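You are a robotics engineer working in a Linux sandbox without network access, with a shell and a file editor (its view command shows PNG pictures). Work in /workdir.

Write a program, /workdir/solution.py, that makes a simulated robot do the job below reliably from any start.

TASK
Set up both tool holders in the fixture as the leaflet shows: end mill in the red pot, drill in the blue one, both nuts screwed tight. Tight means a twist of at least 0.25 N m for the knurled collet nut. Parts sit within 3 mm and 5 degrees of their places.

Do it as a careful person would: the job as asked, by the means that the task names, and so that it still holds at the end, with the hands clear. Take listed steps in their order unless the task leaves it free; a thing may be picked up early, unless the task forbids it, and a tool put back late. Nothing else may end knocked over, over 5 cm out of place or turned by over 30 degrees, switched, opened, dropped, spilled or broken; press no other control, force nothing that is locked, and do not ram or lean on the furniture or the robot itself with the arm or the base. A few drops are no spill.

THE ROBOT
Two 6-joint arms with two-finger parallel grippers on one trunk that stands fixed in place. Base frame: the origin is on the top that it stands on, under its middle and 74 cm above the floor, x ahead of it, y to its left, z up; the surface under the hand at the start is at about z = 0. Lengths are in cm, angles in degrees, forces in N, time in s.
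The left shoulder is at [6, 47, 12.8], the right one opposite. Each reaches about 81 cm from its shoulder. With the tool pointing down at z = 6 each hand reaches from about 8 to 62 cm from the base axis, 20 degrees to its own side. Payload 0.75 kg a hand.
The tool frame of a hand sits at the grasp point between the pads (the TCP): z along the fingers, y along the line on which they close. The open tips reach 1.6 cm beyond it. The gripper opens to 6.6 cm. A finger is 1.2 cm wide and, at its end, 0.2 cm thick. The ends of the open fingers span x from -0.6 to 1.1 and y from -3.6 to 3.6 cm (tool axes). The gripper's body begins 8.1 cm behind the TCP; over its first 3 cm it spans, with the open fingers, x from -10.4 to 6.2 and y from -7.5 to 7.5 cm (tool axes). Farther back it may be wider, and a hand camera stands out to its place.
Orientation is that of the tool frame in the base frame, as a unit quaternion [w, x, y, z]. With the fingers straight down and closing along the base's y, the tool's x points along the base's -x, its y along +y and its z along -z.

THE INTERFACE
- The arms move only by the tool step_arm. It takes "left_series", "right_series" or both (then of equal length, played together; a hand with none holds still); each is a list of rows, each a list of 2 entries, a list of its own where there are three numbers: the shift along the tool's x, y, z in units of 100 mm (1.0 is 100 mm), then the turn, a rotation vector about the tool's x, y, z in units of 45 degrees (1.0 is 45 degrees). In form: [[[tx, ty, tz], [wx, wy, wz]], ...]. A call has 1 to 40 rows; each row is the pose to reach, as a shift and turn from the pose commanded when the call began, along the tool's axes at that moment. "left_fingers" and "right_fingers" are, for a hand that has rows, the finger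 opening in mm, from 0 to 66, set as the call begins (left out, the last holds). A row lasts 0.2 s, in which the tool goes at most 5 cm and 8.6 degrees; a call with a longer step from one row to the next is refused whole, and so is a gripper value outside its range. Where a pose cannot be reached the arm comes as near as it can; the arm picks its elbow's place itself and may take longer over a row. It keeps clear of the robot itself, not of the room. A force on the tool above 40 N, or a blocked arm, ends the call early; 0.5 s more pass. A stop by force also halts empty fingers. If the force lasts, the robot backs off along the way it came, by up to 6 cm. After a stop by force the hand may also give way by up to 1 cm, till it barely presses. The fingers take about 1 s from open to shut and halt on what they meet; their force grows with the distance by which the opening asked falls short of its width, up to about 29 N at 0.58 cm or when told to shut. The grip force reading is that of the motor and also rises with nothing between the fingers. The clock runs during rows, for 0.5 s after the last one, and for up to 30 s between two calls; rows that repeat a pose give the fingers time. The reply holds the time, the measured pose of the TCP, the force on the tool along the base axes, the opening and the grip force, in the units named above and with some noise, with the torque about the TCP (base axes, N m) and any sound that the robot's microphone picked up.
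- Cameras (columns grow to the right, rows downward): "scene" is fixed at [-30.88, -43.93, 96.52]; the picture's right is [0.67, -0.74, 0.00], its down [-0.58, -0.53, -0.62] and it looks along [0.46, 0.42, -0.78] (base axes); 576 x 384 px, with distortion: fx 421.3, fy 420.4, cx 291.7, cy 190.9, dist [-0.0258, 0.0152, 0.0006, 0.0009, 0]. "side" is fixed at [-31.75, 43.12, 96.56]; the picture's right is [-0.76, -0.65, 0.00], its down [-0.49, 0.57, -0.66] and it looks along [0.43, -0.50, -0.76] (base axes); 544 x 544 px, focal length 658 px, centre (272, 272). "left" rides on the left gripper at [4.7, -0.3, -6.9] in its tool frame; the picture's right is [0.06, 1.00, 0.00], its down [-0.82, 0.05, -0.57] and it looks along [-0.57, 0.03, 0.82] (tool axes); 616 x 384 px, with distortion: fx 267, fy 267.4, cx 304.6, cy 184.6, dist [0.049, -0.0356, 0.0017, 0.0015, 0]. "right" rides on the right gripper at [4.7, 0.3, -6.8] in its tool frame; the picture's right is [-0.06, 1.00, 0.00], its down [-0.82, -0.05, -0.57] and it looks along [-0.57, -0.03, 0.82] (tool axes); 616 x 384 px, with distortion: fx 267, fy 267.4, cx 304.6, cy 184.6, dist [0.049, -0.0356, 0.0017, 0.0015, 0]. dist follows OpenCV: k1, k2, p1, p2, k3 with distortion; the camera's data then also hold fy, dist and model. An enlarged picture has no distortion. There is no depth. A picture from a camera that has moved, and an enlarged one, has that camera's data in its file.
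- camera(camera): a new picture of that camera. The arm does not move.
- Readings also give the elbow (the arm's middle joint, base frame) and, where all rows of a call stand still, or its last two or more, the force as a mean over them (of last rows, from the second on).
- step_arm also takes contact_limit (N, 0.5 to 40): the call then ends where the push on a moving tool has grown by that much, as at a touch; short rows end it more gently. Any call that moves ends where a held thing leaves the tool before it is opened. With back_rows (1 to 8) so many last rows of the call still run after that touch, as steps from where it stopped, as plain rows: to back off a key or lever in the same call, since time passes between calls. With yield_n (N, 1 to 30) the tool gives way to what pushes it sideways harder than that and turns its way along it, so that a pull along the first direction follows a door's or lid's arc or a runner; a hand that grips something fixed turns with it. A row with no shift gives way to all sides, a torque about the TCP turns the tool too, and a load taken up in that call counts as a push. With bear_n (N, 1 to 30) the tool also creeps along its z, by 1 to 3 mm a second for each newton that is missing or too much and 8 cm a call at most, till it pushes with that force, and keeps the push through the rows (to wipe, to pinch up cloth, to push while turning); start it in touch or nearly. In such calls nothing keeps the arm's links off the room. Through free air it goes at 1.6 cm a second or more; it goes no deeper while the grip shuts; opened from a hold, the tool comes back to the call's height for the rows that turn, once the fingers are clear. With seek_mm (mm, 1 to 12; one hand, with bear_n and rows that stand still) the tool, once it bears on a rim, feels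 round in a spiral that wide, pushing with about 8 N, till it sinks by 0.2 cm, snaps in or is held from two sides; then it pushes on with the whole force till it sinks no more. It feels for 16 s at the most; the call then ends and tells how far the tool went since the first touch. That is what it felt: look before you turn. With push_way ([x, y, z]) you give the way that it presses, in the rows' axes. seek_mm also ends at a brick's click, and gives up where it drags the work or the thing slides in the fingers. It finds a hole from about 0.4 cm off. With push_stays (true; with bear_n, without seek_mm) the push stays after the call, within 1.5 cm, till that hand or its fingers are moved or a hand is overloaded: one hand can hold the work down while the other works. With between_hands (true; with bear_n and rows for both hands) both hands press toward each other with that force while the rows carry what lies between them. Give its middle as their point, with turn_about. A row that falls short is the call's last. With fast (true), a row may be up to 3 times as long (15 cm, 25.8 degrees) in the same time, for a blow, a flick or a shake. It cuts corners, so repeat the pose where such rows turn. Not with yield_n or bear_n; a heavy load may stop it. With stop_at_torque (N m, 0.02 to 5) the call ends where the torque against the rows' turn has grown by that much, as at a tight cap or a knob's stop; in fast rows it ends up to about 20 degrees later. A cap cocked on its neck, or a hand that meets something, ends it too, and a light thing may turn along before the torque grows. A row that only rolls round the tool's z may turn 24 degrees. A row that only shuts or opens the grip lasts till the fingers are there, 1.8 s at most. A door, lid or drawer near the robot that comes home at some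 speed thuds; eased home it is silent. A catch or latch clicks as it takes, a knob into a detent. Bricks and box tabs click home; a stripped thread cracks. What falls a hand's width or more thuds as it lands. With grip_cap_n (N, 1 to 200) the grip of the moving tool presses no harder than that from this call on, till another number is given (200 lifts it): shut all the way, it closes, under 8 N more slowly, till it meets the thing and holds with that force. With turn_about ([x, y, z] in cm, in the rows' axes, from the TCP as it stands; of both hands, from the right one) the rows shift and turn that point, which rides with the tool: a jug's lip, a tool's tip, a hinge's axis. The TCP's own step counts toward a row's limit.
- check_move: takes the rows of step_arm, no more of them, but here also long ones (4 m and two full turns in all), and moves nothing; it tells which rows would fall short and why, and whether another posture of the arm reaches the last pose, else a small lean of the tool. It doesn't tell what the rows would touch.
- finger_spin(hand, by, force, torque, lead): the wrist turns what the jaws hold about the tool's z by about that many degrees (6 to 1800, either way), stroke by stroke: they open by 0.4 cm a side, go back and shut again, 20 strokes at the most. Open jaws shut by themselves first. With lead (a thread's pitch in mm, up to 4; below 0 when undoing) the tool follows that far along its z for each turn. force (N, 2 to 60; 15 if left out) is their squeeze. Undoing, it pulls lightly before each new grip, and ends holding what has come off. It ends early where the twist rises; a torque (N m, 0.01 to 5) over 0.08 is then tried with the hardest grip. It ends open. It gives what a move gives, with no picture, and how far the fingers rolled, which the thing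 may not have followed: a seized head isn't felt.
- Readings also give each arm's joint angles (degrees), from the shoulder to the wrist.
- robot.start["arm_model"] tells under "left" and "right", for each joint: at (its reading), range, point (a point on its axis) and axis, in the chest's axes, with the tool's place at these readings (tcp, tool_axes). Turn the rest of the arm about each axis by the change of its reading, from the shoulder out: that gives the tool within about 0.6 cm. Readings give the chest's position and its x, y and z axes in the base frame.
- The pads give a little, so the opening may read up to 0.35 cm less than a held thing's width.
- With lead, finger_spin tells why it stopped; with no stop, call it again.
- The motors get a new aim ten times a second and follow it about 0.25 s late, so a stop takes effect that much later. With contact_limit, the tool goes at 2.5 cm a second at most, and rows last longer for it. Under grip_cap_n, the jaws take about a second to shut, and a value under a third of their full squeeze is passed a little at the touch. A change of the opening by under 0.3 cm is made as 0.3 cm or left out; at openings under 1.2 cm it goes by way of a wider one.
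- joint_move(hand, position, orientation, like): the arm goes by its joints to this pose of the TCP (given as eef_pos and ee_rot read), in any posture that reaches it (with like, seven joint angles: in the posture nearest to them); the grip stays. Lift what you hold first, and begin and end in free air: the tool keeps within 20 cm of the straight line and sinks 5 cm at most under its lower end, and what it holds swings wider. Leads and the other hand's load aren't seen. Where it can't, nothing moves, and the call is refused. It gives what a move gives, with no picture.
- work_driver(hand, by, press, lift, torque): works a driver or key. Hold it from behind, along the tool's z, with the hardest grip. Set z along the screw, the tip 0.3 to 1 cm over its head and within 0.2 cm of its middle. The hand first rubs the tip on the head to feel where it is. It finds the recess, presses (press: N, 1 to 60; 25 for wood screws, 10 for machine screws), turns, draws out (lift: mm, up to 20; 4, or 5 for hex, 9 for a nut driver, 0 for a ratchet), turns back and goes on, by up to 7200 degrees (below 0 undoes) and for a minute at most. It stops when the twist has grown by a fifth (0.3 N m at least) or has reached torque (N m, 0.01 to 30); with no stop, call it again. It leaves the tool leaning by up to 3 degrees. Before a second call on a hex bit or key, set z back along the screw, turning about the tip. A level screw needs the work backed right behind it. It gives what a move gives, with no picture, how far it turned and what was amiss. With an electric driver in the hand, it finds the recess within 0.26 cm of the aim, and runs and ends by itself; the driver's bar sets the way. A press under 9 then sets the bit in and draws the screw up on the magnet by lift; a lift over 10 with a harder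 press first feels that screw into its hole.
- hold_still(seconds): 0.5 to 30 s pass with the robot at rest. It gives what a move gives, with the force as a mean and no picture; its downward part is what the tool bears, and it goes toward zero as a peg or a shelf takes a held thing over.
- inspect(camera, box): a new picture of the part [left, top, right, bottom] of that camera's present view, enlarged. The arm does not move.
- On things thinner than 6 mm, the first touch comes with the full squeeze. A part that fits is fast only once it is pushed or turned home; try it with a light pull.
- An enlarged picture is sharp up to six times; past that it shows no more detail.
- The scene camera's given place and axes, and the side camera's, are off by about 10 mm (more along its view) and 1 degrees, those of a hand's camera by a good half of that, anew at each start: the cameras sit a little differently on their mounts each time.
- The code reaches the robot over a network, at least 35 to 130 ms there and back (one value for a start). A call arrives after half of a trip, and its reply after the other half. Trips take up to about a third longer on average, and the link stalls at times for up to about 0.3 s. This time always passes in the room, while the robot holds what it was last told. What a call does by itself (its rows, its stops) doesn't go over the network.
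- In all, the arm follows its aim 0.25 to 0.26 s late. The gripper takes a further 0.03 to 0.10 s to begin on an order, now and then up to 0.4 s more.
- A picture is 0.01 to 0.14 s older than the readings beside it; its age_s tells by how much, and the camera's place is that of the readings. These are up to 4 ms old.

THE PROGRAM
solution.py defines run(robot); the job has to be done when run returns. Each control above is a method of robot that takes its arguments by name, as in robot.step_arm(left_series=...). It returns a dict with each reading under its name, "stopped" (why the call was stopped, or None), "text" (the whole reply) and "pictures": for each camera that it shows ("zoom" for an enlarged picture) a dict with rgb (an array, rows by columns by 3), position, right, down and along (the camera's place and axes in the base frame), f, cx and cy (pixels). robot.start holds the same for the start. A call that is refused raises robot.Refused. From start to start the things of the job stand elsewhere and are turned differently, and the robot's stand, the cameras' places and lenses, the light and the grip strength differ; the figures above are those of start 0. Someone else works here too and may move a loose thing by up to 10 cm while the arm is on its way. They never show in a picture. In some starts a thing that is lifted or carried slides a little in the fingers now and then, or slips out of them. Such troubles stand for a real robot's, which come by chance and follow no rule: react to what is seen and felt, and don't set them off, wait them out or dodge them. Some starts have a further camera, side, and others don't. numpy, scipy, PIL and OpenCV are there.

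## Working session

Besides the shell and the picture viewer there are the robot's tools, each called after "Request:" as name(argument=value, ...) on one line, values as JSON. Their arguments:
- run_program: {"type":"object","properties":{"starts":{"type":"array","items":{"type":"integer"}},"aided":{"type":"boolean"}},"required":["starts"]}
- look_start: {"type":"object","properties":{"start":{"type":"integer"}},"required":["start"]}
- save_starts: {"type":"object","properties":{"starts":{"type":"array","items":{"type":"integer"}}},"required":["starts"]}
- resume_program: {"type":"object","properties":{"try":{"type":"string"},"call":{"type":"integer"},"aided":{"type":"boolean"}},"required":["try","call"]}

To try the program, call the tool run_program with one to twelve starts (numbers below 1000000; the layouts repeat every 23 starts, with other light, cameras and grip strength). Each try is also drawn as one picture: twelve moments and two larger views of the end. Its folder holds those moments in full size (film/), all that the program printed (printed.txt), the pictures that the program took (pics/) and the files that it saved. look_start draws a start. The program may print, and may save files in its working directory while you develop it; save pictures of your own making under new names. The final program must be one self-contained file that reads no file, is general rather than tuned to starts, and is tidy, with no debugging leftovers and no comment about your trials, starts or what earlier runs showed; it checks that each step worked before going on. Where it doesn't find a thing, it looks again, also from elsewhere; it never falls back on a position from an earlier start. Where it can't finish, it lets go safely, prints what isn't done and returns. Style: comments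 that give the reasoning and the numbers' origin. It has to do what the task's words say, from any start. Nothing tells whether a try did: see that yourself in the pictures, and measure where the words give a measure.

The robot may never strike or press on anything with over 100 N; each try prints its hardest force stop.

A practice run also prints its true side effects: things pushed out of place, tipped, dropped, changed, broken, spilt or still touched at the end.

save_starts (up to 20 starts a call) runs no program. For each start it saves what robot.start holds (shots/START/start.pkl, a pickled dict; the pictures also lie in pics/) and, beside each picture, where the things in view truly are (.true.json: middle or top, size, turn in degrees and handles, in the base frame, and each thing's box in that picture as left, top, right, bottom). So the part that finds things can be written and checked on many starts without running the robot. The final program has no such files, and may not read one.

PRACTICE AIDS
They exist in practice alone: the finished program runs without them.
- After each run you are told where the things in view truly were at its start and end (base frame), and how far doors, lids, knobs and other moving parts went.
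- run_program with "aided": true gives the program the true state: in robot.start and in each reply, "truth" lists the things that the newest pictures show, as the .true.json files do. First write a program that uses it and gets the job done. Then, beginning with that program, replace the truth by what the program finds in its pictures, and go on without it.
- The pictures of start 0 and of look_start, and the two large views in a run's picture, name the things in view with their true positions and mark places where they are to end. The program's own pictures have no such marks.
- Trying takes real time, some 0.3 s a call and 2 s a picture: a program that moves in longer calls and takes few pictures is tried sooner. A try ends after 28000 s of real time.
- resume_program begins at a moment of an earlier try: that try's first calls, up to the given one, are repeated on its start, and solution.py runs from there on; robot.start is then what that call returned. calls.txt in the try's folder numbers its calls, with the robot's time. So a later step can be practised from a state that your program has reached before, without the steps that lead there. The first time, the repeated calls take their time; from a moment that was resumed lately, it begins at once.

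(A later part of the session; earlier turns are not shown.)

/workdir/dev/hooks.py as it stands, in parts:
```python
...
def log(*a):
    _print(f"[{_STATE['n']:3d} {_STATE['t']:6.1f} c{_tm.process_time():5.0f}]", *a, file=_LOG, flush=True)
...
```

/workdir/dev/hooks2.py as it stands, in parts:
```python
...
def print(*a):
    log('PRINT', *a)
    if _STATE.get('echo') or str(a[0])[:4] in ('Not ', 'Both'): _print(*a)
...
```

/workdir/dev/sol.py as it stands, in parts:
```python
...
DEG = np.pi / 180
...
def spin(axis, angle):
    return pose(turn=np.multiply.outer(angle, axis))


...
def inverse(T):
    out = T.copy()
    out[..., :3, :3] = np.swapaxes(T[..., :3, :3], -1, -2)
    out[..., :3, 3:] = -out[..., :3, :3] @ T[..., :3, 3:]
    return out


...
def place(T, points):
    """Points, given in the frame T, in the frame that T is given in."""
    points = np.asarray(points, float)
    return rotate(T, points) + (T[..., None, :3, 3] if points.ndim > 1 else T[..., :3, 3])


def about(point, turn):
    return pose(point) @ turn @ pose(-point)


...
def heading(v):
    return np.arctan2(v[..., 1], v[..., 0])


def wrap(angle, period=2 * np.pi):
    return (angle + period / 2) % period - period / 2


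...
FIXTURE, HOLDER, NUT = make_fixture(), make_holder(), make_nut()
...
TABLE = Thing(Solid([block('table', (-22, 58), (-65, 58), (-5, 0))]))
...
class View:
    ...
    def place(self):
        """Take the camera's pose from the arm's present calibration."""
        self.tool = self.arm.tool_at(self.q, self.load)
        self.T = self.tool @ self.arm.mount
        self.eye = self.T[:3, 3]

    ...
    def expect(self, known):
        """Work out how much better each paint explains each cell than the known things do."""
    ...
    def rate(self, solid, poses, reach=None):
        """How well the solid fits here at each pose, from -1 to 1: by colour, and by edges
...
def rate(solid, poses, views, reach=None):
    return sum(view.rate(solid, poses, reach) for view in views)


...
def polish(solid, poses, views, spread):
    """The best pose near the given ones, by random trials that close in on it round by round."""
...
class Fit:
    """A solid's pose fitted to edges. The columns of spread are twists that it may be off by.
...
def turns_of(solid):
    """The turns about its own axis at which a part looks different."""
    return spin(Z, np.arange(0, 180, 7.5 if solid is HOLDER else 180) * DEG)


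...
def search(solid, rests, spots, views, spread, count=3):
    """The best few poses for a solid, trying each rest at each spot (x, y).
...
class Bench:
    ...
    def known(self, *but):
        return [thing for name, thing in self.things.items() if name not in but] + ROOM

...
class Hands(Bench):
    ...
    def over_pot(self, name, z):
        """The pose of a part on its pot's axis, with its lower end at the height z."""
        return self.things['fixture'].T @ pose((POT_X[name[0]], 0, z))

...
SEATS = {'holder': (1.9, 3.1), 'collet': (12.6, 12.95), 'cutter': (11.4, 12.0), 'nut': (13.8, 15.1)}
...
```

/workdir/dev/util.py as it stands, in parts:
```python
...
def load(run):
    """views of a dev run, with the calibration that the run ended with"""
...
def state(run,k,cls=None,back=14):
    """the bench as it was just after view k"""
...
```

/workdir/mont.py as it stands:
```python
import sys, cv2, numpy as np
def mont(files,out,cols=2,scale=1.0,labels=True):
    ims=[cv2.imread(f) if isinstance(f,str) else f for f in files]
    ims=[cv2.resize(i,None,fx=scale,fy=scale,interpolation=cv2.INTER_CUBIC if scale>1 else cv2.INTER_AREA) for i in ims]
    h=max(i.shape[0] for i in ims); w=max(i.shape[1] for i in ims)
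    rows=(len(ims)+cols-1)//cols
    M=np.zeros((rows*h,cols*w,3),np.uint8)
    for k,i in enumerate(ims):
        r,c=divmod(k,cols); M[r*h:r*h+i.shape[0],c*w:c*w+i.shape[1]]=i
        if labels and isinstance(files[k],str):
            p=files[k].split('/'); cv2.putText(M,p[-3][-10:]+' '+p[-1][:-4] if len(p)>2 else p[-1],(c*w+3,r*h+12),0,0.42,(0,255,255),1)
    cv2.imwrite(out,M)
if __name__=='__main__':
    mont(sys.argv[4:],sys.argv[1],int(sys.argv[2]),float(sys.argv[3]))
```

```bash
cd /workdir; cat dev/util.py; cat src/30_vision.py
```

```text
import sys,time,pickle,glob,json,os; sys.path[:0]=['/workdir/dev','/workdir']
import sol; from sol import *
from mont import mont
np.set_printoptions(precision=2,suppress=True,linewidth=190)
def pic(path):
    j=json.load(open(path[:-4]+'.json')); j['rgb']=cv2.imread(path)[...,::-1]; return j
def draw(v,items,scale=1.5,others=None,text=''):
    im=cv2.resize((255*(v.rgb[...,::-1]/255.)**0.7).astype(np.uint8),None,fx=scale,fy=scale,interpolation=cv2.INTER_CUBIC)
    for k,(solid,T) in enumerate(items):
        rows=solid.outline(place(inverse(T),v.eye)); W=place(T,rows[:,:3]); L=place(inverse(v.T),W); ok=v.shows(L)
        for s2,T2 in items:
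            if T2 is not T: ok[ok]=~Thing(s2,T2).hides(v.eye,W[ok])
        for u in (v.project(L[ok])+.5)*scale-.5: cv2.circle(im,tuple((u*16).round().astype(int).tolist()),12,[(0,255,255),(255,0,255),(255,255,0),(0,128,255)][k%4],-1,cv2.LINE_AA,4)
    cv2.putText(im,text,(4,16),0,.55,(255,255,255),1,cv2.LINE_AA)
    return im
class Stub:
    def __init__(s,start): s.start=start
    def camera(s,camera): return dict(pictures={camera:s.next})
def start_of(run):
    return pickle.load(open('/workdir/shots/%d/start.pkl'%int(run.split('start')[1]),'rb'))
def load(run):
    """views of a dev run, with the calibration that the run ended with"""
    R=pickle.load(open(f'/workdir/runs/{run}/rec.pkl','rb')); V=[]; b=None
    for r in R['views']:
        p=dict(r['meta']); p['rgb']=cv2.imdecode(r['png'],1); r['pic']=p
    st=dict([c[2] for c in R['calls'] if 'left_joint angles' in c[2]][0]); st['pictures']={r['side']:r['pic'] for r in R['views'][:2]}
    b=Bench(Stub(st))
    for a in (b.left,b.right):
        A=R['arms'][a.side]; a.terms,a.seat,a.mount,a.table_colour,a.sightings=A['terms'],A['seat'],A['mount'],A['table'],A['sightings']
    return b,R
def view(b,r,then=False):
    a=getattr(b,r['side']); a.q,a.opening,a.load=r['q'],r['opening'],r['load']
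    if then and 'terms' in r: a.terms,a.mount,a.seat=r['terms'],r['mount'],r['seat']
    v=View(r['pic'],a); v.rec=r; return v
def state(run,k,cls=None,back=14):
    """the bench as it was just after view k"""
    b,R=load(run); h=(cls or Hands)(b.left.robot); h.left,h.right=b.left,b.right
    for r in R['views'][2:k+1]:
        a=getattr(h,r['side'])
        if 'terms' in r: a.terms,a.mount,a.seat=r['terms'],r['mount'],r['seat']
        a.q,a.opening,a.load=r['q'],r['opening'],r['load']
    r=R['views'][k]
    h.things={n:Thing(FIXTURE if n=='fixture' else KINDS[n].solid,T) for n,T in r['things'].items()}
    h.views=[view(h,x) for x in R['views'][max(2,k+1-back):k+1]]
    for a in (h.left,h.right): a.first_view.place()
    return h,R
def show(run,ks,names=None,scale=1.0,cols=2,crop=None,nxt=0):
    """views ks of a run, with the things as known just after (nxt=1: as known at the next look)"""
    b,R=load(run); ims=[]
    for k in ks:
        r=R['views'][k]; v=view(b,r,True); Ts=r.get('after',r['things'])
        items=[(FIXTURE if n=='fixture' else KINDS[n].solid,T) for n,T in Ts.items() if names is None and not isinstance(n,str) or names and (n in names or n[1] in names)]
        im=draw(v,items,scale,text=f'{run} {k}')
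        if crop: im=im[int(crop[1]*scale):int(crop[3]*scale),int(crop[0]*scale):int(crop[2]*scale)]
        ims.append(im)
    ims+=[ims[0]*0]*(-len(ims)%cols)
    return np.vstack([np.hstack(ims[i:i+cols]) for i in range(0,len(ims),cols)])
# ---------------------------------------------------------------------------------------------
# Seeing: colours say roughly where a solid is, edges say exactly where.
# ---------------------------------------------------------------------------------------------

def colour_features(rgb):
    """log(red/green), log(blue/green) and log brightness, at half size to calm the grain."""
    log = np.log(cv2.pyrDown(rgb.astype(np.float32)) + 4)
    return np.dstack([log[..., 0] - log[..., 1], log[..., 2] - log[..., 1], log.mean(-1)])


def table_colour(features, otherwise):
    """Features of the green table top, if a twentieth of the picture shows it."""
    green = (features[..., 0] < -0.14) & (features[..., 1] < 0.1) & (features[..., 2] > 3.6)
    return np.median(features[green], 0) if green.mean() > 0.05 else otherwise


class View:
    """A picture from a hand's camera, made free of distortion."""

    def __init__(self, picture, arm):
        self.arm, self.q, self.opening, self.load = arm, arm.q, arm.opening, arm.load
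        self.f, self.centre = picture['f'], np.array([picture['cx'], picture['cy']])
        self.rgb = np.ascontiguousarray(picture['rgb'])
        if picture.get('dist') is not None:
            lens, ideal = [np.array([[self.f, 0, self.centre[0]], [0, fy, self.centre[1]], [0, 0, 1]])
                           for fy in (picture['fy'], self.f)]
            self.rgb = cv2.undistort(self.rgb, lens, np.array(picture['dist'], float), None, ideal)
        self.smooth = cv2.GaussianBlur(self.rgb.astype(np.float32), (0, 0), 0.8)
        self.size = np.array(self.rgb.shape[1::-1])
        # An edge has to stand well clear of this camera's grain (grey levels per pixel).
        slope = np.linalg.norm(self.smooth[:, 2:] - self.smooth[:, :-2], axis=2) / 2
        self.faint = max(2.0, 3 * np.median(slope))
        self.place()

    def place(self):
        """Take the camera's pose from the arm's present calibration."""
        self.tool = self.arm.tool_at(self.q, self.load)
        self.T = self.tool @ self.arm.mount
        self.eye = self.T[:3, 3]

    def as_if(self, other):
        """This picture as if taken where the other was. A held part shows alike from anywhere."""
        twin = copy(self)
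        twin.tool, twin.T, twin.eye = other.tool, other.T, other.eye
        return twin

    def project(self, points):
        """Pixels of points given in the camera's frame."""
        return self.f * points[..., :2] / np.maximum(points[..., 2:], 1e-3) + self.centre

    def cells(self, points):
        """Row and column of points in the half-size maps, and which lie in the picture."""
        uv = self.project(points)
        inside = ((uv > 3) & (uv < self.size - 4)).all(-1)
        cell = (np.where(inside[..., None], uv, 0) / 2 + 0.5).astype(int)
        return cell[..., 1], cell[..., 0], inside

    @cached_property
    def rays(self):
        vu = grid(np.arange(0, self.size[1], 2), np.arange(0, self.size[0], 2))
        return unit(np.c_[(vu[:, ::-1] - self.centre) / self.f, np.ones(len(vu))])

    def as_map(self, values):
        return values.reshape((self.size[::-1] + 1) // 2)

    @cached_property
    def cover(self):
        """Distance to the hand's own fingers in each cell, their outline widened by 4 px."""
        mount = self.arm.mount
        depth = make_fingers(self.opening).cast(mount[:3, 3], rotate(mount, self.rays))[0]
        return cv2.erode(self.as_map(np.minimum(depth, 1e3)).astype(np.float32), np.ones((5, 5)))

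    def shows(self, points):
        """Which points (camera frame) are in the picture and not behind a finger."""
        row, column, inside = self.cells(points)
        return inside & (np.linalg.norm(points, axis=-1) < self.cover[row, column])

    @cached_property
    def likeness(self):
        """Log likelihood of each paint in each cell; a twentieth of the cells may be anything."""
        features = colour_features(self.rgb)
        features -= table_colour(features, self.arm.table_colour)
        maps = np.array([np.exp(-0.5 * (((features - mean) / spread) ** 2).sum(-1)) / np.prod(spread)
                         for mean, spread in PAINTS.values()])
        return np.log(maps + 0.05 * maps[PAINT['other']] + 0.05).astype(np.float32)

    def expect(self, known):
        """Work out how much better each paint explains each cell than the known things do."""
        rays = rotate(self.T, self.rays)
        depth, paint = np.full(len(rays), 1e3), np.full(len(rays), PAINT['other'])
        for thing in known:
            hit, colour = thing.cast(self.eye, rays)
            paint = np.where(hit < depth, colour, paint)
            depth = np.minimum(hit, depth)
        paint = np.where(self.cover < self.as_map(depth), PAINT['black'], self.as_map(paint))
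        # A cell is explained by what is expected within one cell of it, or, 3 less well, by
        # anything at all.
        anything = self.likeness.max(0)
        explained = anything - 3
        for index in np.unique(paint):
            near = cv2.dilate((paint == index).astype(np.uint8), np.ones((3, 3))) > 0
            like = self.likeness[index] if index < PAINT['paper'] else anything - 0.7
            explained = np.where(near, np.maximum(explained, like), explained)
        self.evidence = np.clip(self.likeness - explained, -3, 3) / 3
        # A mirror may show any colour, so no colour tells much against it.
        self.evidence[PAINT['mirror']].clip(-0.3, None, out=self.evidence[PAINT['mirror']])
        self.depth = np.minimum(self.as_map(depth) + 0.2, self.cover)

    @cached_property
    def edge_distance(self):
        """For 8 edge directions, the distance in px from each cell to the nearest such edge."""
        gx, gy = (cv2.Sobel(self.smooth, cv2.CV_32F, *order) / 8 for order in ((1, 0), (0, 1)))
        channel = (gx * gx + gy * gy).argmax(-1)[..., None]
        gx, gy = (np.take_along_axis(g, channel, -1)[..., 0] for g in (gx, gy))
        edge = cv2.Canny((gx * 40).astype(np.int16), (gy * 40).astype(np.int16),
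                         25 * self.faint, 50 * self.faint, L2gradient=True) > 0
        sector = np.arctan2(gx, -gy) / np.pi * 8
        masks = [~(edge & (np.abs(wrap(sector - k, 8)) < 0.85)) for k in range(8)]
        return np.array([cv2.distanceTransform(mask.astype(np.uint8), cv2.DIST_L2, 3)
                         for mask in masks]).clip(0, 30).astype(np.float16)

    def glimpse(self, solid, local):
        """For poses in the camera's frame: the colour evidence at the solid's 64 points, which
        of these show, their paints, its 64 edge rows, and the area that it turns to the camera."""
        bearing = ((inverse(local)[:, :3, 3] - solid.middle) @ BEARINGS.T).argmax(1)
        points, paints, edges, area = (part[bearing] for part in solid.glimpses)
        points = place(local, points)
        row, column, seen = self.cells(points)
        seen &= np.linalg.norm(points, axis=-1) < self.depth[row, column]
        return self.evidence[paints, row, column] * seen, seen, paints, edges, area

    def rate(self, solid, poses, reach=None):
        """How well the solid fits here at each pose, from -1 to 1: by colour, and by edges
        within reach px if that is given. What is hidden or out of the picture counts 0."""
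        local = inverse(self.T) @ poses
        evidence, _, _, edges, area = self.glimpse(solid, local)
        score = evidence.mean(1) * area
        if reach is None:
            return score
        points = place(local, edges[..., :3])
        row, column, seen = self.cells(points)
        seen &= np.linalg.norm(points, axis=-1) < self.depth[row, column] + 0.2
        uv = self.project(points)
        along = self.project(points + 0.01 * rotate(local, edges[..., 3:])) - uv
        sector = np.round(heading(along) / np.pi * 8).astype(int) % 8
        uv = np.where(seen[..., None], uv + 0.5, 0).astype(int)
        near = 1 - np.minimum(self.edge_distance[sector, uv[..., 1], uv[..., 0]] / reach, 1)
        return (score + 2 * ((near - 0.25) * seen).mean(1)) / 2

    def witness(self, solid, T):
        """The best rating within 6 mm of T across the line of sight, and the pose that has it.
        Far from the fixture, an arm's calibration may be off by that much."""
        shifts = grid(*[np.linspace(-0.6, 0.6, 9)] * 2, (0,))
        poses = pose(rotate(self.T, shifts)) @ T
        scores = self.rate(solid, poses, 3) - 0.1 * np.linalg.norm(shifts, axis=1)
        return scores.max(), poses[scores.argmax()]

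    @cached_property
    def texture(self):
        """The direction of the brightness slope, as a doubled angle so that its sign is lost."""
        shade = np.log(self.smooth.mean(-1) + 10)
        gx, gy = (cv2.Sobel(shade, cv2.CV_32F, *order) / 8 for order in ((1, 0), (0, 1)))
        return np.dstack([gx * gx - gy * gy, 2 * gx * gy]) / (gx * gx + gy * gy + 0.02 ** 2)[..., None]

    def repeats(self, earlier, thing):
        """Whether a held thing shows just where it did in an earlier view. In any light, its
        texture then matches 1.5 to 3 times as well as when the one picture is shifted by 4 px."""
        shown = self.as_map(thing.cast(self.eye, rotate(self.T, self.rays))[0]) < self.cover - 0.5
        mask = cv2.resize(shown.astype(np.float32), tuple(self.size), interpolation=cv2.INTER_NEAREST)
        now, then = (view.texture * mask[..., None] for view in (self, earlier))
        shifts = (0, 1, -1, 2, -2, 4, -4, 8, -8)
        matches = np.array([(now * np.roll(then, shift, 0)).sum() for shift in shifts])
        return matches.argmax() == 0 and matches[0] > 1.3 * matches[5:].max()

    def edge_offsets(self, uv, normals, reach):
        """Distance along each normal to the likeliest edge within reach px, nan for none."""
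        steps = np.arange(-reach - 1, reach + 1.01, 0.5)
        lines = uv[:, None] + normals[:, None] * steps[:, None]
        aside = normals[:, None, ::-1] * (1.5, -1.5)
        profile = sum(cv2.remap(self.smooth, (lines + k * aside).astype(np.float32), None,
                                cv2.INTER_LINEAR, borderMode=cv2.BORDER_REPLICATE)
                      for k in (-1, 0, 1)) / 3
        slope = np.linalg.norm(profile[:, 2:] - profile[:, :-2], axis=2)
        before, here, after = slope[:, :-2], slope[:, 1:-1], slope[:, 2:]
        peak = (here >= before) & (here > after) & (here > self.faint)
        merit = peak * np.minimum(here, 20) * np.exp(-0.5 * (steps[2:-2] / (0.6 * reach)) ** 2)
        best = np.arange(len(uv)), merit.argmax(1)
        bend = np.minimum(before + after - 2 * here, -1e-6)[best]
        offset = steps[2:-2][best[1]] + 0.25 * (before - after)[best] / bend
        return np.where(merit[best] > 0, offset, np.nan)

    def edge_errors(self, solid, T, others, reach):
        """For the solid's visible edge points: px to the picture's edges, and how these change
        with a twist of the solid about its middle, along the world's axes."""
        rows = solid.outline(place(inverse(T), self.eye))
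        world = place(T, rows[:, :3])
        local = place(inverse(self.T), world)
        seen = self.shows(local) if others is not None else self.cells(local)[2]
        for thing in others or ():
            seen[seen] = ~thing.hides(self.eye, world[seen])
        if not seen.any():
            return np.zeros(0), np.zeros((0, 6))
        world, local = world[seen], local[seen]
        uv = self.project(local)
        along = unit(self.project(local + 0.01 * rotate(inverse(self.T) @ T, rows[seen, 3:])) - uv)
        normals = along[:, ::-1] * (1, -1)
        slope = np.c_[normals, -(normals * local[:, :2]).sum(1) / local[:, 2]] * self.f / local[:, 2:]
        slope = rotate(self.T, slope)
        lever = world - place(T, solid.middle)
        return self.edge_offsets(uv, normals, reach), np.c_[slope, np.cross(lever, slope)]


def nudged(solid, T, x):
    """The pose T after the twists x about the solid's middle, along the world's axes."""
    middle = pose(place(T, solid.middle))
    return middle @ twist(x) @ inverse(middle) @ T


def rate(solid, poses, views, reach=None):
    return sum(view.rate(solid, poses, reach) for view in views)


def agreement(solid, poses, views, mark):
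    """The mean evidence for the paint mark (or for all) where the solid would show it, at a pose
    for each view. Near views count for far more, as small patches blur from afar."""
    evidence, seen, paints = np.array(
        [view.glimpse(solid, inverse(view.T) @ T[None])[:3] for view, T in zip(views, poses)]).swapaxes(0, 1)
    distances = np.linalg.norm([view.eye for view in views] - place(poses, solid.middle), axis=1)
    marked = seen * (30 / np.maximum(distances, 15)[:, None, None]) ** 4
    if mark is not None:
        marked *= paints == PAINT[mark]
    return (evidence * marked).sum() / (marked.sum() + 1)


def freedom(solid, T, frame, sizes):
    """A spread for the solid at T, from the sizes of its twists about another frame's axes."""
    axes = frame[:3, :3]
    lever = place(T, solid.middle) - frame[:3, 3]
    return np.block([[axes, np.cross(axes.T, lever).T], [np.zeros((3, 3)), axes]]) * sizes


def polish(solid, poses, views, spread):
    """The best pose near the given ones, by random trials that close in on it round by round."""
    for reach, scale, keep in ((10, 1, 12), (7, 0.5, 8), (5, 0.25, 5), (4, 0.12, 3), (3, 0.06, 1)):
        parents = poses[RNG.integers(len(poses), size=400)]
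        steps = RNG.normal(size=(400, 6)) @ spread.T * scale
        poses = np.concatenate([poses, nudged(solid, parents, steps)])
        scores = rate(solid, poses, views, reach)
        poses = poses[np.argsort(-scores)[:keep]]
    return poses[0], scores.max()


class Fit:
    """A solid's pose fitted to edges. The columns of spread are twists that it may be off by.

    support is the share of its visible edge points that lie within a pixel of a picture's edge,
    count their number, and weight the inverse covariance of the twist that the edges give."""

    def __init__(self, solid, guess, views, others, spread, reaches=(5, 4, 3, 2, 2)):
        prior = np.linalg.inv(spread @ spread.T)
        self.T, moved = guess, np.zeros(6)
        for reach in reaches:
            errors, slopes = map(np.concatenate, zip(
                *[view.edge_errors(solid, self.T, others, reach) for view in views]))
            found = np.isfinite(errors)
            errors, slopes, step = errors[found], slopes[found], np.zeros(6)
            for _ in range(4):
                # Cauchy weights, as some matches are wrong. Neighbours err alike, so one point
                # is trusted to 1 px only, though it is found to about a quarter of that.
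                trust = 1 / (1 + ((errors - slopes @ step) / (0.25 * reach)) ** 2)
                self.weight = slopes.T @ (trust[:, None] * slopes)
                step = np.linalg.solve(self.weight + prior, slopes.T @ (trust * errors) - prior @ moved)
            self.T, moved = nudged(solid, self.T, step), moved + step
        self.count = len(found)
        self.support = (np.abs(errors - slopes @ step) < 1).sum() / max(self.count, 1)


def likeliest(solid, fits, views, doubts):
    """The fit that explains the most edges and colours, less the doubt that goes with each.
    Three edge points in ten find some edge by chance."""
    usual = np.mean([fit.count for fit in fits]) + 1
    colours = rate(solid, np.array([fit.T for fit in fits]), views, 3) / len(views)
    return fits[np.argmax([fit.count * (fit.support - 0.3) / usual for fit in fits] + colours - doubts)]


def overturned(solid, T):
    """The pose end for end, with the bulk of the edges left where they are."""
    return T @ about(solid.creases[:, :3].mean(0), spin(X, np.pi))


def sunk(solid, T):
    """How far the solid at T would reach below the table top."""
    return -place(T, solid.creases[:, :3])[:, 2].min()


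def anyhow(solid, T, views, shift):
    """Like polish, but for a solid that may lie any way up, and some cm from T."""
    spread = np.diag([shift] * 3 + [0.7] * 3)
    return polish(solid, nudged(solid, T, RNG.normal(size=(200, 6)) @ spread), views, spread)


def tumble(solid, T, views, others, spread):
    """The best fit near T, whichever way up the solid is: a part that has fallen may lie anyhow.
    Most parts are as the first guess has them, so any other pose has to fit clearly better."""
    guesses = [T] + [anyhow(solid, T, views, 0.15 * solid.radius)[0] for _ in range(3)]
    guesses += [overturned(solid, guess) for guess in guesses]
    guesses[1:] = [polish(solid, guess @ turns_of(solid), views, spread)[0] for guess in guesses[1:]]
    fits = [Fit(solid, guess, views, others, spread / 2) for guess in guesses]
    doubts = [0.1 * (fit.T[:3, 2] @ T[:3, 2] < 0.95) + max(sunk(solid, fit.T) - 0.5, 0) for fit in fits]
    return likeliest(solid, fits, views, doubts).T


def turns_of(solid):
    """The turns about its own axis at which a part looks different."""
    return spin(Z, np.arange(0, 180, 7.5 if solid is HOLDER else 180) * DEG)


def resting(solid, heights, tilts=(0,), yaws=1):
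    """Poses with the solid's middle over the origin at these heights, leaning by these degrees."""
    height, tilt, yaw = grid(heights, tilts, np.arange(yaws) * 2 * np.pi / yaws).T
    return pose(np.outer(height, Z)) @ spin(Z, yaw) @ spin(Y, tilt * DEG) @ pose(-solid.middle)


def search(solid, rests, spots, views, spread, count=3):
    """The best few poses for a solid, trying each rest at each spot (x, y).

    Spots where the pictures show nothing new in the solid's colours are passed over."""
    paints = np.unique(solid.paints[solid.paints != PAINT['other']])
    heights = place(rests, solid.middle)[:, 2].round(1)
    novelty = [cv2.blur(view.evidence[paints].max(0), (3, 3)) for view in views]
    poses = []
    for height in np.unique(heights):
        points, hope = np.c_[spots, np.full(len(spots), height)], 0
        for view, novel in zip(views, novelty):
            local = place(inverse(view.T), points)
            row, column, seen = view.cells(local)
            seen &= np.linalg.norm(local, axis=1) < view.depth[row, column] + solid.radius / 3
            hope = hope + novel[row, column] * seen
        best = np.argsort(-hope)[:min((hope > 0).sum(), 4000 // (heights == height).sum())]
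        poses.append((pose(points[best] * (1, 1, 0))[:, None] @ rests[heights == height]).reshape(-1, 4, 4))
    poses = np.concatenate(poses)
    if not len(poses):
        return []
    scores, middles, found = rate(solid, poses, views), place(poses, solid.middle), []
    while len(found) < count and len(poses):
        near = np.linalg.norm(middles - middles[scores.argmax()], axis=1) < 0.4 * solid.radius
        T, score = polish(solid, poses[near][np.argsort(-scores[near])[:8]], views, spread)
        found.append((score, T))
        poses, scores, middles = poses[~near], scores[~near], middles[~near]
    return [T for _, T in sorted(found, key=lambda item: -item[0])]
```

```bash
cd /workdir; grep -n "inspect" -A14 dev/hooks.py 2>/dev/null | head -50; ls dev | tr '\n' ' '; cat build.py
```

```text
data.py e1.py e2.py e3.py e60.py e61.py e62.py e63.py e64.py e65.py e80.py e81.py ed.py fake.py hooks.py hooks2.py inhand.pkl lead.py lg.sh nud.py scenes.py shape.py sol.py t0.py t1.py t10.py t11.py t12.py t13.py t14.py t15.py t16.py t17.py t18.py t19.py t2.py t20.py t21.py t22.py t23.py t24.py t25.py t26.py t27.py t28.py t29.py t3.py t30.py t31.py t32.py t33.py t34.py t4.py t40.py t41.py t42.py t43.py t44.py t45.py t46.py t47.py t48.py t49.py t5.py t50.py t51.py t52.py t53.py t54.py t6.py t60.py t61.py t62.py t63.py t64.py t65.py t66.py t67.py t68.py t7.py t70.py t71.py t8.py t9.py things_010_start0.pkl things_010_start11.pkl things_010_start14.pkl things_010_start15.pkl things_010_start19.pkl things_010_start3.pkl things_010_start4.pkl things_010_start6.pkl things_010_start7.pkl things_010_start8.pkl tq.py tw.py tw2.py tw3.py tw4.py util.py x_all.py x_bite.py x_chaos.py x_dev.py x_hold.py x_nut.py x_self.py x_survey.py x_turn.py x_zoom.py import sys,glob
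src='\n\n'.join(open(f).read().rstrip('\n')+'\n' for f in sorted(glob.glob('/workdir/src/*.py')))
open('/workdir/dev/sol.py','w').write(src)
extra=sys.argv[1:] 
if extra==['lib']: sys.exit()
if extra!=['final']:
    for f in ['dev/hooks.py','dev/hooks2.py']+extra: src+='\n\n'+open('/workdir/'+f).read()
open('/workdir/solution.py','w').write(src)
print(len(src.splitlines()),'lines')
```

```bash
cd /workdir; cat dev/hooks2.py; cat dev/hooks.py | head -120
```

```text
def _P(T): return f'{T[:3,3]} tilt {angle_between(T[:3,2],Z)/DEG:.1f}'
def _trace(cls, name, show):
    f = getattr(cls, name)
    def g(s, *a, **k):
        r = f(s, *a, **k)
        try: log(name, show(s, r, *a, **k))
        except Exception as e: log(name, 'show failed', repr(e))
        return r
    setattr(cls, name, g)
def _grip(g): return f'foot {g[:3,3]} slant {np.arctan2(-g[0,2],-g[2,2])/DEG:.1f} side {np.arcsin(g[1,2])/DEG:.1f}'
_trace(Hands, 'choose', lambda s, g, n, d: f'{n} {d} ' + ('None' if g is None else f'{g.arm.side} {tuple(g.hold)[:3]} open {g.opening:.1f} {_grip(g.grip)}'))
_trace(Hands, 'confirm', lambda s, r, v, n: f"{r} {_P(s.things[n].T)} {_STATE['fit']} {_truth_near(s, n)}")
_trace(Hands, 'measure', lambda s, r, a, n, *x: f"{_grip(s.held[n])} | {_P(s.things[n].T)} alike {len(s.alike)}{'*' if s.alike[-1] is r else ''} w {a.opening} {_truth_near(s, n)}")
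_trace(Hands, 'lower', lambda s, r, a, by, *x: f"{by:.2f} short {r:.2f} tcp {a.tool[:3,3]} F {a.reply[a.side+'_ft_force']}")
_trace(Arm, 'settle', lambda a, r, p, t, *x: f"{r:.2f} miss {t-place(a.tool,p)} n {_STATE.pop('nudges',0)}")
_trace(Arm, 'nudge', lambda a, r, by: (_STATE.update(nudges=_STATE.get('nudges',0)+1), f'  go by {by/DEG} way {a.way} tcp {a.tool[:3,3]}')[1])
_trace(Bench, 'shift_fixture', lambda s, r, T: f"{T[:2,3]} {heading(T[:3,0])/DEG:.1f} TRUE {truth_of('fixture')}")
_trace(Bench, 'find', lambda s, r, n: f"{n} {s.things[n].middle} {_P(s.things[n].T)}")
_trace(Hands, 'put_down', lambda s, r, a, n: f"{n} {_P(s.things[n].T)}")
_trace(Job, 'turning_plan', lambda s, r, n, h, e, sw: f"room {r[0]:.1f} sweep {sw/DEG:.0f}")
_trace(Arm, 'fingers', lambda a, r, *x: f"{np.round(x,1)} -> {a.opening} {a.squeeze} z {a.tool[2,3]:.2f}")
def _word(n): return {'holder': 'holder', 'collet': n[0] + ' collet', 'cutter': {'red': 'mill', 'blue': 'drill'}[n[0]], 'nut': 'nut'}[n[1]]
def _truth_near(s, n):
    c = truth_of(_word(n))
    if not c: return ''
    t = min(c, key=lambda t: np.linalg.norm(t[0] - s.things[n].middle))
    return f"TRUE d {t[0] - s.things[n].middle} tilt {t[1]}"
def _truth_in(s, n):
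    tr = _STATE['views'][-1]['truth']
    if not tr: return ''
    fx = [t for t in tr if 'fixture' in t['name']]; c = [t for t in tr if _word(n) in t['name']]
    if not c or not fx: return 'not in truth'
    p = s.over_pot(n, 0)[:3, 3]
    t = min(c, key=lambda t: np.linalg.norm(np.array(t['centre'][:2]) - p[:2]))
    return f"TRUE foot {t['centre'][2] - KINDS[n].solid.middle[2]:.1f} off {np.linalg.norm(np.array(t['centre'][:2]) - p[:2]):.1f} tilt {t['tilt']} yaw {wrap(t['yaw'] - fx[0]['yaw'], 180):.0f} fix {fx[0]['centre'][:2]} {fx[0]['yaw']}"
_agree = agreement
def agreement(*a):
    _STATE['agree'] = _agree(*a); return _STATE['agree']
def _insp(s, r, n):
    T = inverse(s.over_pot(n, 0)) @ s.things[n].T
    return f"{n} {r} {_P(T)} yaw {wrap(heading(T[:3,0]),np.pi)/DEG:.0f} {_STATE['fit']} ag {_STATE.pop('agree', 9):.2f} {_truth_in(s, n)}"
_trace(Job, 'inspect', _insp)
def _rolled(a, r, an, *x, **k):
    t = ''
    if _STATE.get('roll_truth') and an > 0:
        reply = a.reply; a.robot.camera(camera='scene'); p = a.tool[:3, 3]
        t = [(x['centre'], x['tilt'], x['yaw']) for x in _STATE['last_truth'] or () if 'fixture' in x['name'] or 'nut' in x['name'] and np.linalg.norm(x['centre'] - p) < 4]
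    return f"{an/DEG:.0f} twist {r:.2f} lag {(a.aim[5]-a.q[5])/DEG:.1f} tcp {a.tool[:3,3]} roll {a.q[5]/DEG:.1f} w {a.opening} {a.squeeze} F {np.array(a.reply[a.side+'_ft_force']).round()} {t}"
_trace(Arm, 'roll', _rolled)
def print(*a):
    log('PRINT', *a)
    if _STATE.get('echo') or str(a[0])[:4] in ('Not ', 'Both'): _print(*a)
_follow = Arm.follow
def _arm_follow(s, path, speed=20.0, free=True, **k):
    r = _follow(s, path, speed, free, **k); e = s.tool[:3, 3] - s.tool_at(np.asarray(path)[-1], s.load)[:3, 3]
    log('  go', s.side[0], 'v', speed, 'tcp', s.tool[:3, 3], 'err', e, 'dq', (s.q - np.asarray(path)[-1]) / DEG, 'F', np.array(s.reply[s.side + '_ft_force']).round(), 'M', s.reply[s.side + '_moment'][2])
    return r
Arm.follow = _arm_follow
def _after(cls, name):
    f = getattr(cls, name)
    def g(s, *a, **k):
        r = f(s, *a, **k); _STATE['views'][-1]['after'] = _snap(s); _STATE['views'][-1]['held'] = dict(s.held); return r
    setattr(cls, name, g)
for _n in ('confirm', 'measure', 'inspect'): _after(Job, _n)
def checkpoint(b, label):
    arms = {a.side: {k: v for k, v in a.__dict__.items() if k not in ('robot', 'first_view')} for a in (b.left, b.right)}
    for d in arms.values(): d['reply'] = {k: v for k, v in d['reply'].items() if k != 'pictures'}
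    _pk.dump(dict(arms=arms, things=_snap(b), held=b.held, n=_STATE['n'], active=b.active.side, first={r['side']: r for r in _STATE['views'][:2]},
                  grasp=b.grasp and b.grasp._replace(arm=b.grasp.arm.side)._asdict() | dict(hold=tuple(b.grasp.hold))), open(f'cp_{label}.pkl', 'wb'))
    log('CHECKPOINT', label, 'call', _STATE['n'])
def restore(robot, run, label):
    C = _pk.load(open(f'/workdir/runs/{run}/cp_{label}.pkl', 'rb'))
    pics = {k: dict(r['meta'], rgb=cv2.imdecode(r['png'], 1)) for k, r in C['first'].items()}
    robot.start = dict(robot.start, pictures=pics); b = Job(robot); _STATE['n'] = C['n']
    for a in (b.left, b.right): a.__dict__.update(C['arms'][a.side]); a.first_view.__dict__.pop('cover', None)
    b.things = {k: Thing(FIXTURE if k == 'fixture' else KINDS[k].solid, T) for k, T in C['things'].items()}
    b.held, b.active = C['held'], getattr(b, C['active'])
    if C['grasp']: g = C['grasp']; b.grasp = Grasp(getattr(b, g['arm']), Hold(*g['hold']), g['grip'], g['opening'])
    return b
def truth_of(word):
    return [(np.array(t['centre']), t['tilt'], t['yaw']) for t in _STATE['views'][-1]['truth'] or () if word in t['name']]
_install = Job.install
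def _job_install(s, n):
    checkpoint(s, n[0] + '_' + n[1]); _install(s, n)
Job.install = _job_install
# ===== dev hooks (not in the final program) =====
import pickle as _pk, time as _tm, traceback as _tb
np.set_printoptions(precision=2, suppress=True, linewidth=200)
_LOG = open('log.txt', 'w')
_STATE = dict(t=0.0, n=0, views=[], calls=[], truth={}, bench=None, npic=0)
import builtins; _print = builtins.print
def log(*a):
    _print(f"[{_STATE['n']:3d} {_STATE['t']:6.1f} c{_tm.process_time():5.0f}]", *a, file=_LOG, flush=True)
class _Spy:
    def __init__(s, r):
        s.r = r; s.start = r.start; s.Refused = r.Refused; s.note(r.start)
    def note(s, r):
        _STATE['t'] = r.get('time', _STATE['t'])
        _STATE['last_truth'] = r.get('truth')
    def __getattr__(s, name):
        def call(**kw):
            r = getattr(s.r, name)(**kw); _STATE['n'] += 1; s.note(r)
            _STATE['calls'].append((name, kw, {k: v for k, v in r.items() if k != 'pictures'}))
            extra = [l for l in r['text'].split('\n') if any(w in l for w in ('leant', 'out of reach', 'sound', 'heard', 'thud', 'click', 'crack'))]
            if r.get('stopped') or extra: log('!!', name, r.get('stopped'), extra)
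            if _STATE['t'] > _STATE.get('limit', 1500): raise TimeoutError('dev limit')
            return r
        return call
_vinit = View.__init__
def _view_init(s, picture, arm):
    _vinit(s, picture, arm); s.anchored = False
    s.rec = dict(n=_STATE['n'], side=arm.side, q=arm.q, opening=arm.opening, load=arm.load, meta={k: v for k, v in picture.items() if k != 'rgb'},
                 png=cv2.imencode('.jpg', picture['rgb'], [1, 98, cv2.IMWRITE_JPEG_SAMPLING_FACTOR, cv2.IMWRITE_JPEG_SAMPLING_FACTOR_444])[1], truth=_STATE.get('last_truth'))
    _STATE['views'].append(s.rec)
View.__init__ = _view_init
_vplace = View.place
def _snap(b):
    return {k: t.T.copy() for k, t in b.things.items()}
_look = Bench.look
def _bench_look(s, arm, *a, **k):
    v = _look(s, arm, *a, **k)
    v.rec.update(terms=arm.terms.copy(), seat=arm.seat, mount=arm.mount, things=_snap(s), anchored=v.anchored, table=arm.table_colour)
    log('look', len(_STATE['views']) - 1, arm.side, 'tcp', v.tool[:3, 3], 'q', (arm.q / DEG).round(), 'anch', v.anchored, _STATE.get('fit'))
    return v
Bench.look = _bench_look
_finit = Fit.__init__
def _fit_init(s, solid, guess, *a, **k):
    _finit(s, solid, guess, *a, **k)
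    _STATE['fit'] = (round(float(s.support), 2), s.count, round(float(np.linalg.norm(place(s.T, solid.middle) - place(guess, solid.middle))), 2))
Fit.__init__ = _fit_init
_binit = Bench.__init__
def _bench_init(s, robot):
    _STATE['bench'] = s; _binit(s, robot)
Bench.__init__ = _bench_init
def _save():
    b = _STATE['bench']
    _pk.dump(dict(views=_STATE['views'], calls=_STATE['calls'], things=_snap(b), arms={a.side: dict(terms=a.terms, seat=a.seat, mount=a.mount, table=a.table_colour, sightings=a.sightings) for a in (b.left, b.right)}), open('rec.pkl', 'wb'))
def wrap_run(f):
    def run(robot):
        try: f(_Spy(robot))
        except Exception:
            log(_tb.format_exc()); _print(_tb.format_exc()[-120:])
        finally: _save()
    return run
_spot = Bench.spot
def _bench_spot(s, name, *a):
    _STATE['fit'] = None; T, sure = _spot(s, name, *a)
    log('spot', name, sure, None if T is None else (place(T, KINDS[name].solid.middle), round(angle_between(T[:3, 2], Z) / DEG)), _STATE.get('fit'))
    return T, sure
Bench.spot = _bench_spot
if 'run' in globals(): run = wrap_run(run)
```

```bash
cd /workdir && python3 build.py lib && cd dev && cat > t72.py <<'E'
from util import *
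import re
def old(h,name,views):
    solid=HOLDER; others=h.known(name); lowest,highest=SEATS['holder']
    poses = np.array([h.over_pot(name, z) for z in np.arange(lowest - 0.3, highest + 2.5, 0.1)])
    spread = np.diag([0.15, 0.15, 0.1, 0.03, 0.03, 0.06])
    guess, score = polish(solid, poses[np.argsort(-rate(solid, poses, views, 5))[:4]], views, spread)
    fits = [Fit(solid, T, views, others, spread, (4, 2, 2)) for T in guess @ turns_of(solid)]
    return max(fits, key=lambda fit: fit.count * (fit.support - 0.35))
def new(h,name,views):
    solid=HOLDER; others=h.known(name)
    spread = np.diag([0.15, 0.15, 0.1, 0.03, 0.03, 0.06])
    guesses=[h.over_pot(name,1.8)]
    guesses+=list(h.over_pot(name,2.7)@about(7.3*Z,spin(X,np.array([-4,4])*DEG)))
    guesses+=list(h.over_pot(name,2.7)@about(7.3*Z,spin(Y,np.array([-4,4])*DEG)))
    guesses+=list(h.over_pot(name,2.7)@turns_of(solid))
    fits = [Fit(solid, T, views, others, spread, (5, 4, 2, 2)) for T in guesses]
    return max(fits, key=lambda fit: fit.count * (fit.support - 0.35))
def fmt(h,name,f):
    T=inverse(h.over_pot(name,0))@f.T
    return '%s lean %s yaw %3.0f s %.2f'%(T[:3,3].round(1),(T[:2,2]/DEG).round(0),wrap(heading(T[:3,0]),np.pi)/DEG,f.support)
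for run in sys.argv[1:]:
    lines=[l for l in open(f'/workdir/runs/{run}/log.txt') if 'inspect' in l and 'holder' in l]
    b,R=load(run)
    for l in lines:
        n=int(l[1:4]); k=max(i for i,r in enumerate(R['views']) if r['n']<=n)
        name=(re.search(r"\('(\w+)'",l).group(1),'holder')
        h,_=state(run,k,Job,2); views=h.views; others=h.known(name)
        for v in views: v.place(); v.expect([TABLE]+others)
        a,c=old(h,name,views),new(h,name,views)
        print(run[4:],k,fmt(h,name,a),'|',fmt(h,name,c),'|',re.search(r'foot \S+',l).group(0),re.search(r'off \S+ (tilt \d+ yaw \S+)',l).group(1),flush=True)
E
python3 t72.py 031_start25 028_start3 031_start32 031_start33 029_start13 030_start18
```

```text
start25 22 [-0.2 -0.4  2.3] lean [2. 4.] yaw  -3 s 0.58 | [ 0.2 -0.2  2.7] lean [-0.  3.] yaw  -5 s 0.54 | foot 2.7 tilt 4 yaw -4
start25 29 [-0.   0.2  2.7] lean [ 1. -1.] yaw  89 s 0.65 | [0.  0.1 2.7] lean [ 0. -1.] yaw  86 s 0.65 | foot 2.8 tilt 0 yaw 88
start25 33 [-0.1  0.   1.8] lean [ 0. -0.] yaw   1 s 0.78 | [-0.1  0.   1.8] lean [ 0. -0.] yaw   1 s 0.78 | foot 1.9 tilt 0 yaw 1
start3 19 [ 0.  -0.2  2.8] lean [-1.  3.] yaw   3 s 0.66 | [-0.3  0.5  2.8] lean [ 2. -2.] yaw   6 s 0.48 | foot 2.7 tilt 5 yaw 3
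start3 23 [-0.1 -0.1  1.8] lean [0. 0.] yaw  -0 s 0.75 | [-0.  -0.1  1.8] lean [0. 0.] yaw  -0 s 0.76 | foot 1.9 tilt 0 yaw -1
start3 30 [-0.   0.1  2.7] lean [0. 1.] yaw -25 s 0.76 | [-0.   0.1  2.7] lean [0. 0.] yaw -25 s 0.74 | foot 2.8 tilt 1 yaw -25
start3 34 [-0.  -0.   1.8] lean [ 0. -0.] yaw  -1 s 0.78 | [-0.  -0.   1.8] lean [ 0. -0.] yaw  -1 s 0.78 | foot 1.9 tilt 0 yaw -1
start32 27 [-0.1 -0.1  2.7] lean [-0.  0.] yaw -65 s 0.75 | [-0.1 -0.2  2.7] lean [0. 0.] yaw -64 s 0.75 | foot 2.8 tilt 0 yaw -65
start32 31 [-0.  -0.   1.8] lean [0. 0.] yaw  -2 s 0.72 | [-0.  -0.   1.8] lean [0. 0.] yaw  -0 s 0.71 | foot 1.9 tilt 0 yaw 1
start32 42 [ 0.1 -0.1  2.7] lean [-0. -1.] yaw -86 s 0.70 | [ 0.1 -0.2  2.7] lean [-0. -0.] yaw -84 s 0.69 | foot 2.8 tilt 0 yaw -85
start32 46 [ 0.  -0.   1.8] lean [0. 0.] yaw   1 s 0.71 | [-0.  -0.   1.8] lean [0. 0.] yaw   0 s 0.72 | foot 1.9 tilt 0 yaw 1
start33 18 [-0.1  0.2  2.7] lean [-0. -1.] yaw -84 s 0.77 | [-0.1  0.1  2.7] lean [-0. -1.] yaw -84 s 0.76 | foot 2.8 tilt 0 yaw -84
start33 22 [0.  0.1 1.8] lean [-0. -1.] yaw  -0 s 0.71 | [0.  0.1 1.8] lean [-0. -1.] yaw  -0 s 0.71 | foot 1.9 tilt 0 yaw 0
start33 37 [-0.1  0.1  2.7] lean [-0. -1.] yaw  77 s 0.75 | [-0.1  0.1  2.7] lean [-0. -1.] yaw  76 s 0.75 | foot 2.8 tilt 0 yaw 77
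start33 41 [-0.   0.1  1.9] lean [-0. -1.] yaw  -1 s 0.78 | [-0.   0.1  1.8] lean [-0. -1.] yaw  -1 s 0.78 | foot 1.9 tilt 0 yaw 0
start13 25 [ 0.4 -0.1  5.5] lean [2. 0.] yaw   1 s 0.31 | [-0.4 -0.   2.6] lean [4. 0.] yaw  -2 s 0.32 | foot -4.5 tilt 76 yaw -85
start13 27 [ 0.5 -0.1  4.6] lean [2. 0.] yaw  50 s 0.30 | [-0.4 -0.3  1.9] lean [2. 1.] yaw   3 s 0.31 | foot -4.5 tilt 76 yaw -85
start13 43 [0.1 0.1 2.6] lean [0. 0.] yaw -74 s 0.76 | [0.1 0.1 2.7] lean [ 0. -0.] yaw -74 s 0.74 | foot 2.8 tilt 0 yaw -75
start13 47 [-0.  -0.   1.8] lean [0. 0.] yaw  -0 s 0.77 | [-0.  -0.   1.8] lean [ 0. -0.] yaw  -0 s 0.75 | foot 1.9 tilt 0 yaw 0
start13 59 [-0.2 -0.1  2.6] lean [0. 0.] yaw -89 s 0.78 | [-0.2 -0.1  2.6] lean [0. 0.] yaw -89 s 0.77 | foot 2.8 tilt 0 yaw -90
start13 63 [-0.1 -0.   1.8] lean [ 0. -0.] yaw   0 s 0.82 | [-0.1 -0.   1.8] lean [ 0. -0.] yaw  -0 s 0.82 | foot 1.9 tilt 0 yaw 0
start18 18 [ 0.  -0.1  2.7] lean [1. 0.] yaw -84 s 0.81 | [ 0.1 -0.1  2.7] lean [0. 0.] yaw -85 s 0.79 | foot 2.8 tilt 0 yaw -85
start18 22 [-0.1 -0.   1.8] lean [ 0. -0.] yaw   2 s 0.79 | [-0.1 -0.   1.8] lean [ 0. -0.] yaw   1 s 0.77 | foot 1.9 tilt 0 yaw 0
start18 29 [0.2 0.1 2.2] lean [ 4. -2.] yaw  65 s 0.32 | [-0.3 -0.   2.7] lean [3. 0.] yaw   2 s 0.28 | foot 1.9 tilt 0 yaw 0
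start18 31 [0.  0.4 3.9] lean [ 4. -1.] yaw -11 s 0.33 | [-0.1 -0.   1.7] lean [0. 0.] yaw  -0 s 0.29 | foot 1.9 tilt 0 yaw 0
start18 38 [-0.1 -0.   2.7] lean [1. 0.] yaw -89 s 0.77 | [-0.  -0.   2.7] lean [0. 0.] yaw  90 s 0.78 | foot 2.8 tilt 0 yaw 89
start18 42 [-0.1  0.   1.8] lean [ 1. -0.] yaw  -1 s 0.82 | [-0.1  0.   1.8] lean [ 0. -0.] yaw  -1 s 0.82 | foot 1.9 tilt 0 yaw -1
```

```bash
cd /workdir; python3 - <<'E'
import re,glob,numpy as np
def vec(s): return np.array(s.split(),float)
rows=[]
for f in sorted(glob.glob('/workdir/runs/02[89]*/log.txt')+glob.glob('/workdir/runs/03[01]*/log.txt')):
    seq=[];last=None
    for l in open(f):
        m=re.search(r'tcp \[([^\]]*)\]',l)
        if 'nudge' in l and m: seq.append(vec(m.group(1))); continue
        ms=re.search(r'settle (\S+) miss \[([^\]]*)\] n (\d+)',l)
        if ms:
            n=int(ms.group(3))
            if n and last is not None and seq:
                seq=seq[-n:]
                tgt=seq[-1]+vec(ms.group(2)); d=[np.linalg.norm((tgt-p)[:2]) for p in [last]+seq]
                rows.append((f.split('/')[3],l[1:4],d))
                last=seq[-1]
            seq=[]; continue
        if m: last=vec(m.group(1))
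print(len(rows), np.bincount([len(d)-1 for _,_,d in rows]))
for r,n,d in rows:
    if sum(d[:-1])>1.2: print(r,n,np.round(d,2))
E
```

```text
429 [  0 232  69  29  27  17  10   8   4   3  14  16]
030_start39 169 [0.16 0.19 0.11 0.14 0.16 0.17 0.06 0.02 0.11 0.11 0.16 0.01]
031_start25  39 [0.39 0.36 0.31 0.31 0.28 0.26 0.21 0.17 0.8  0.86 0.77]
```

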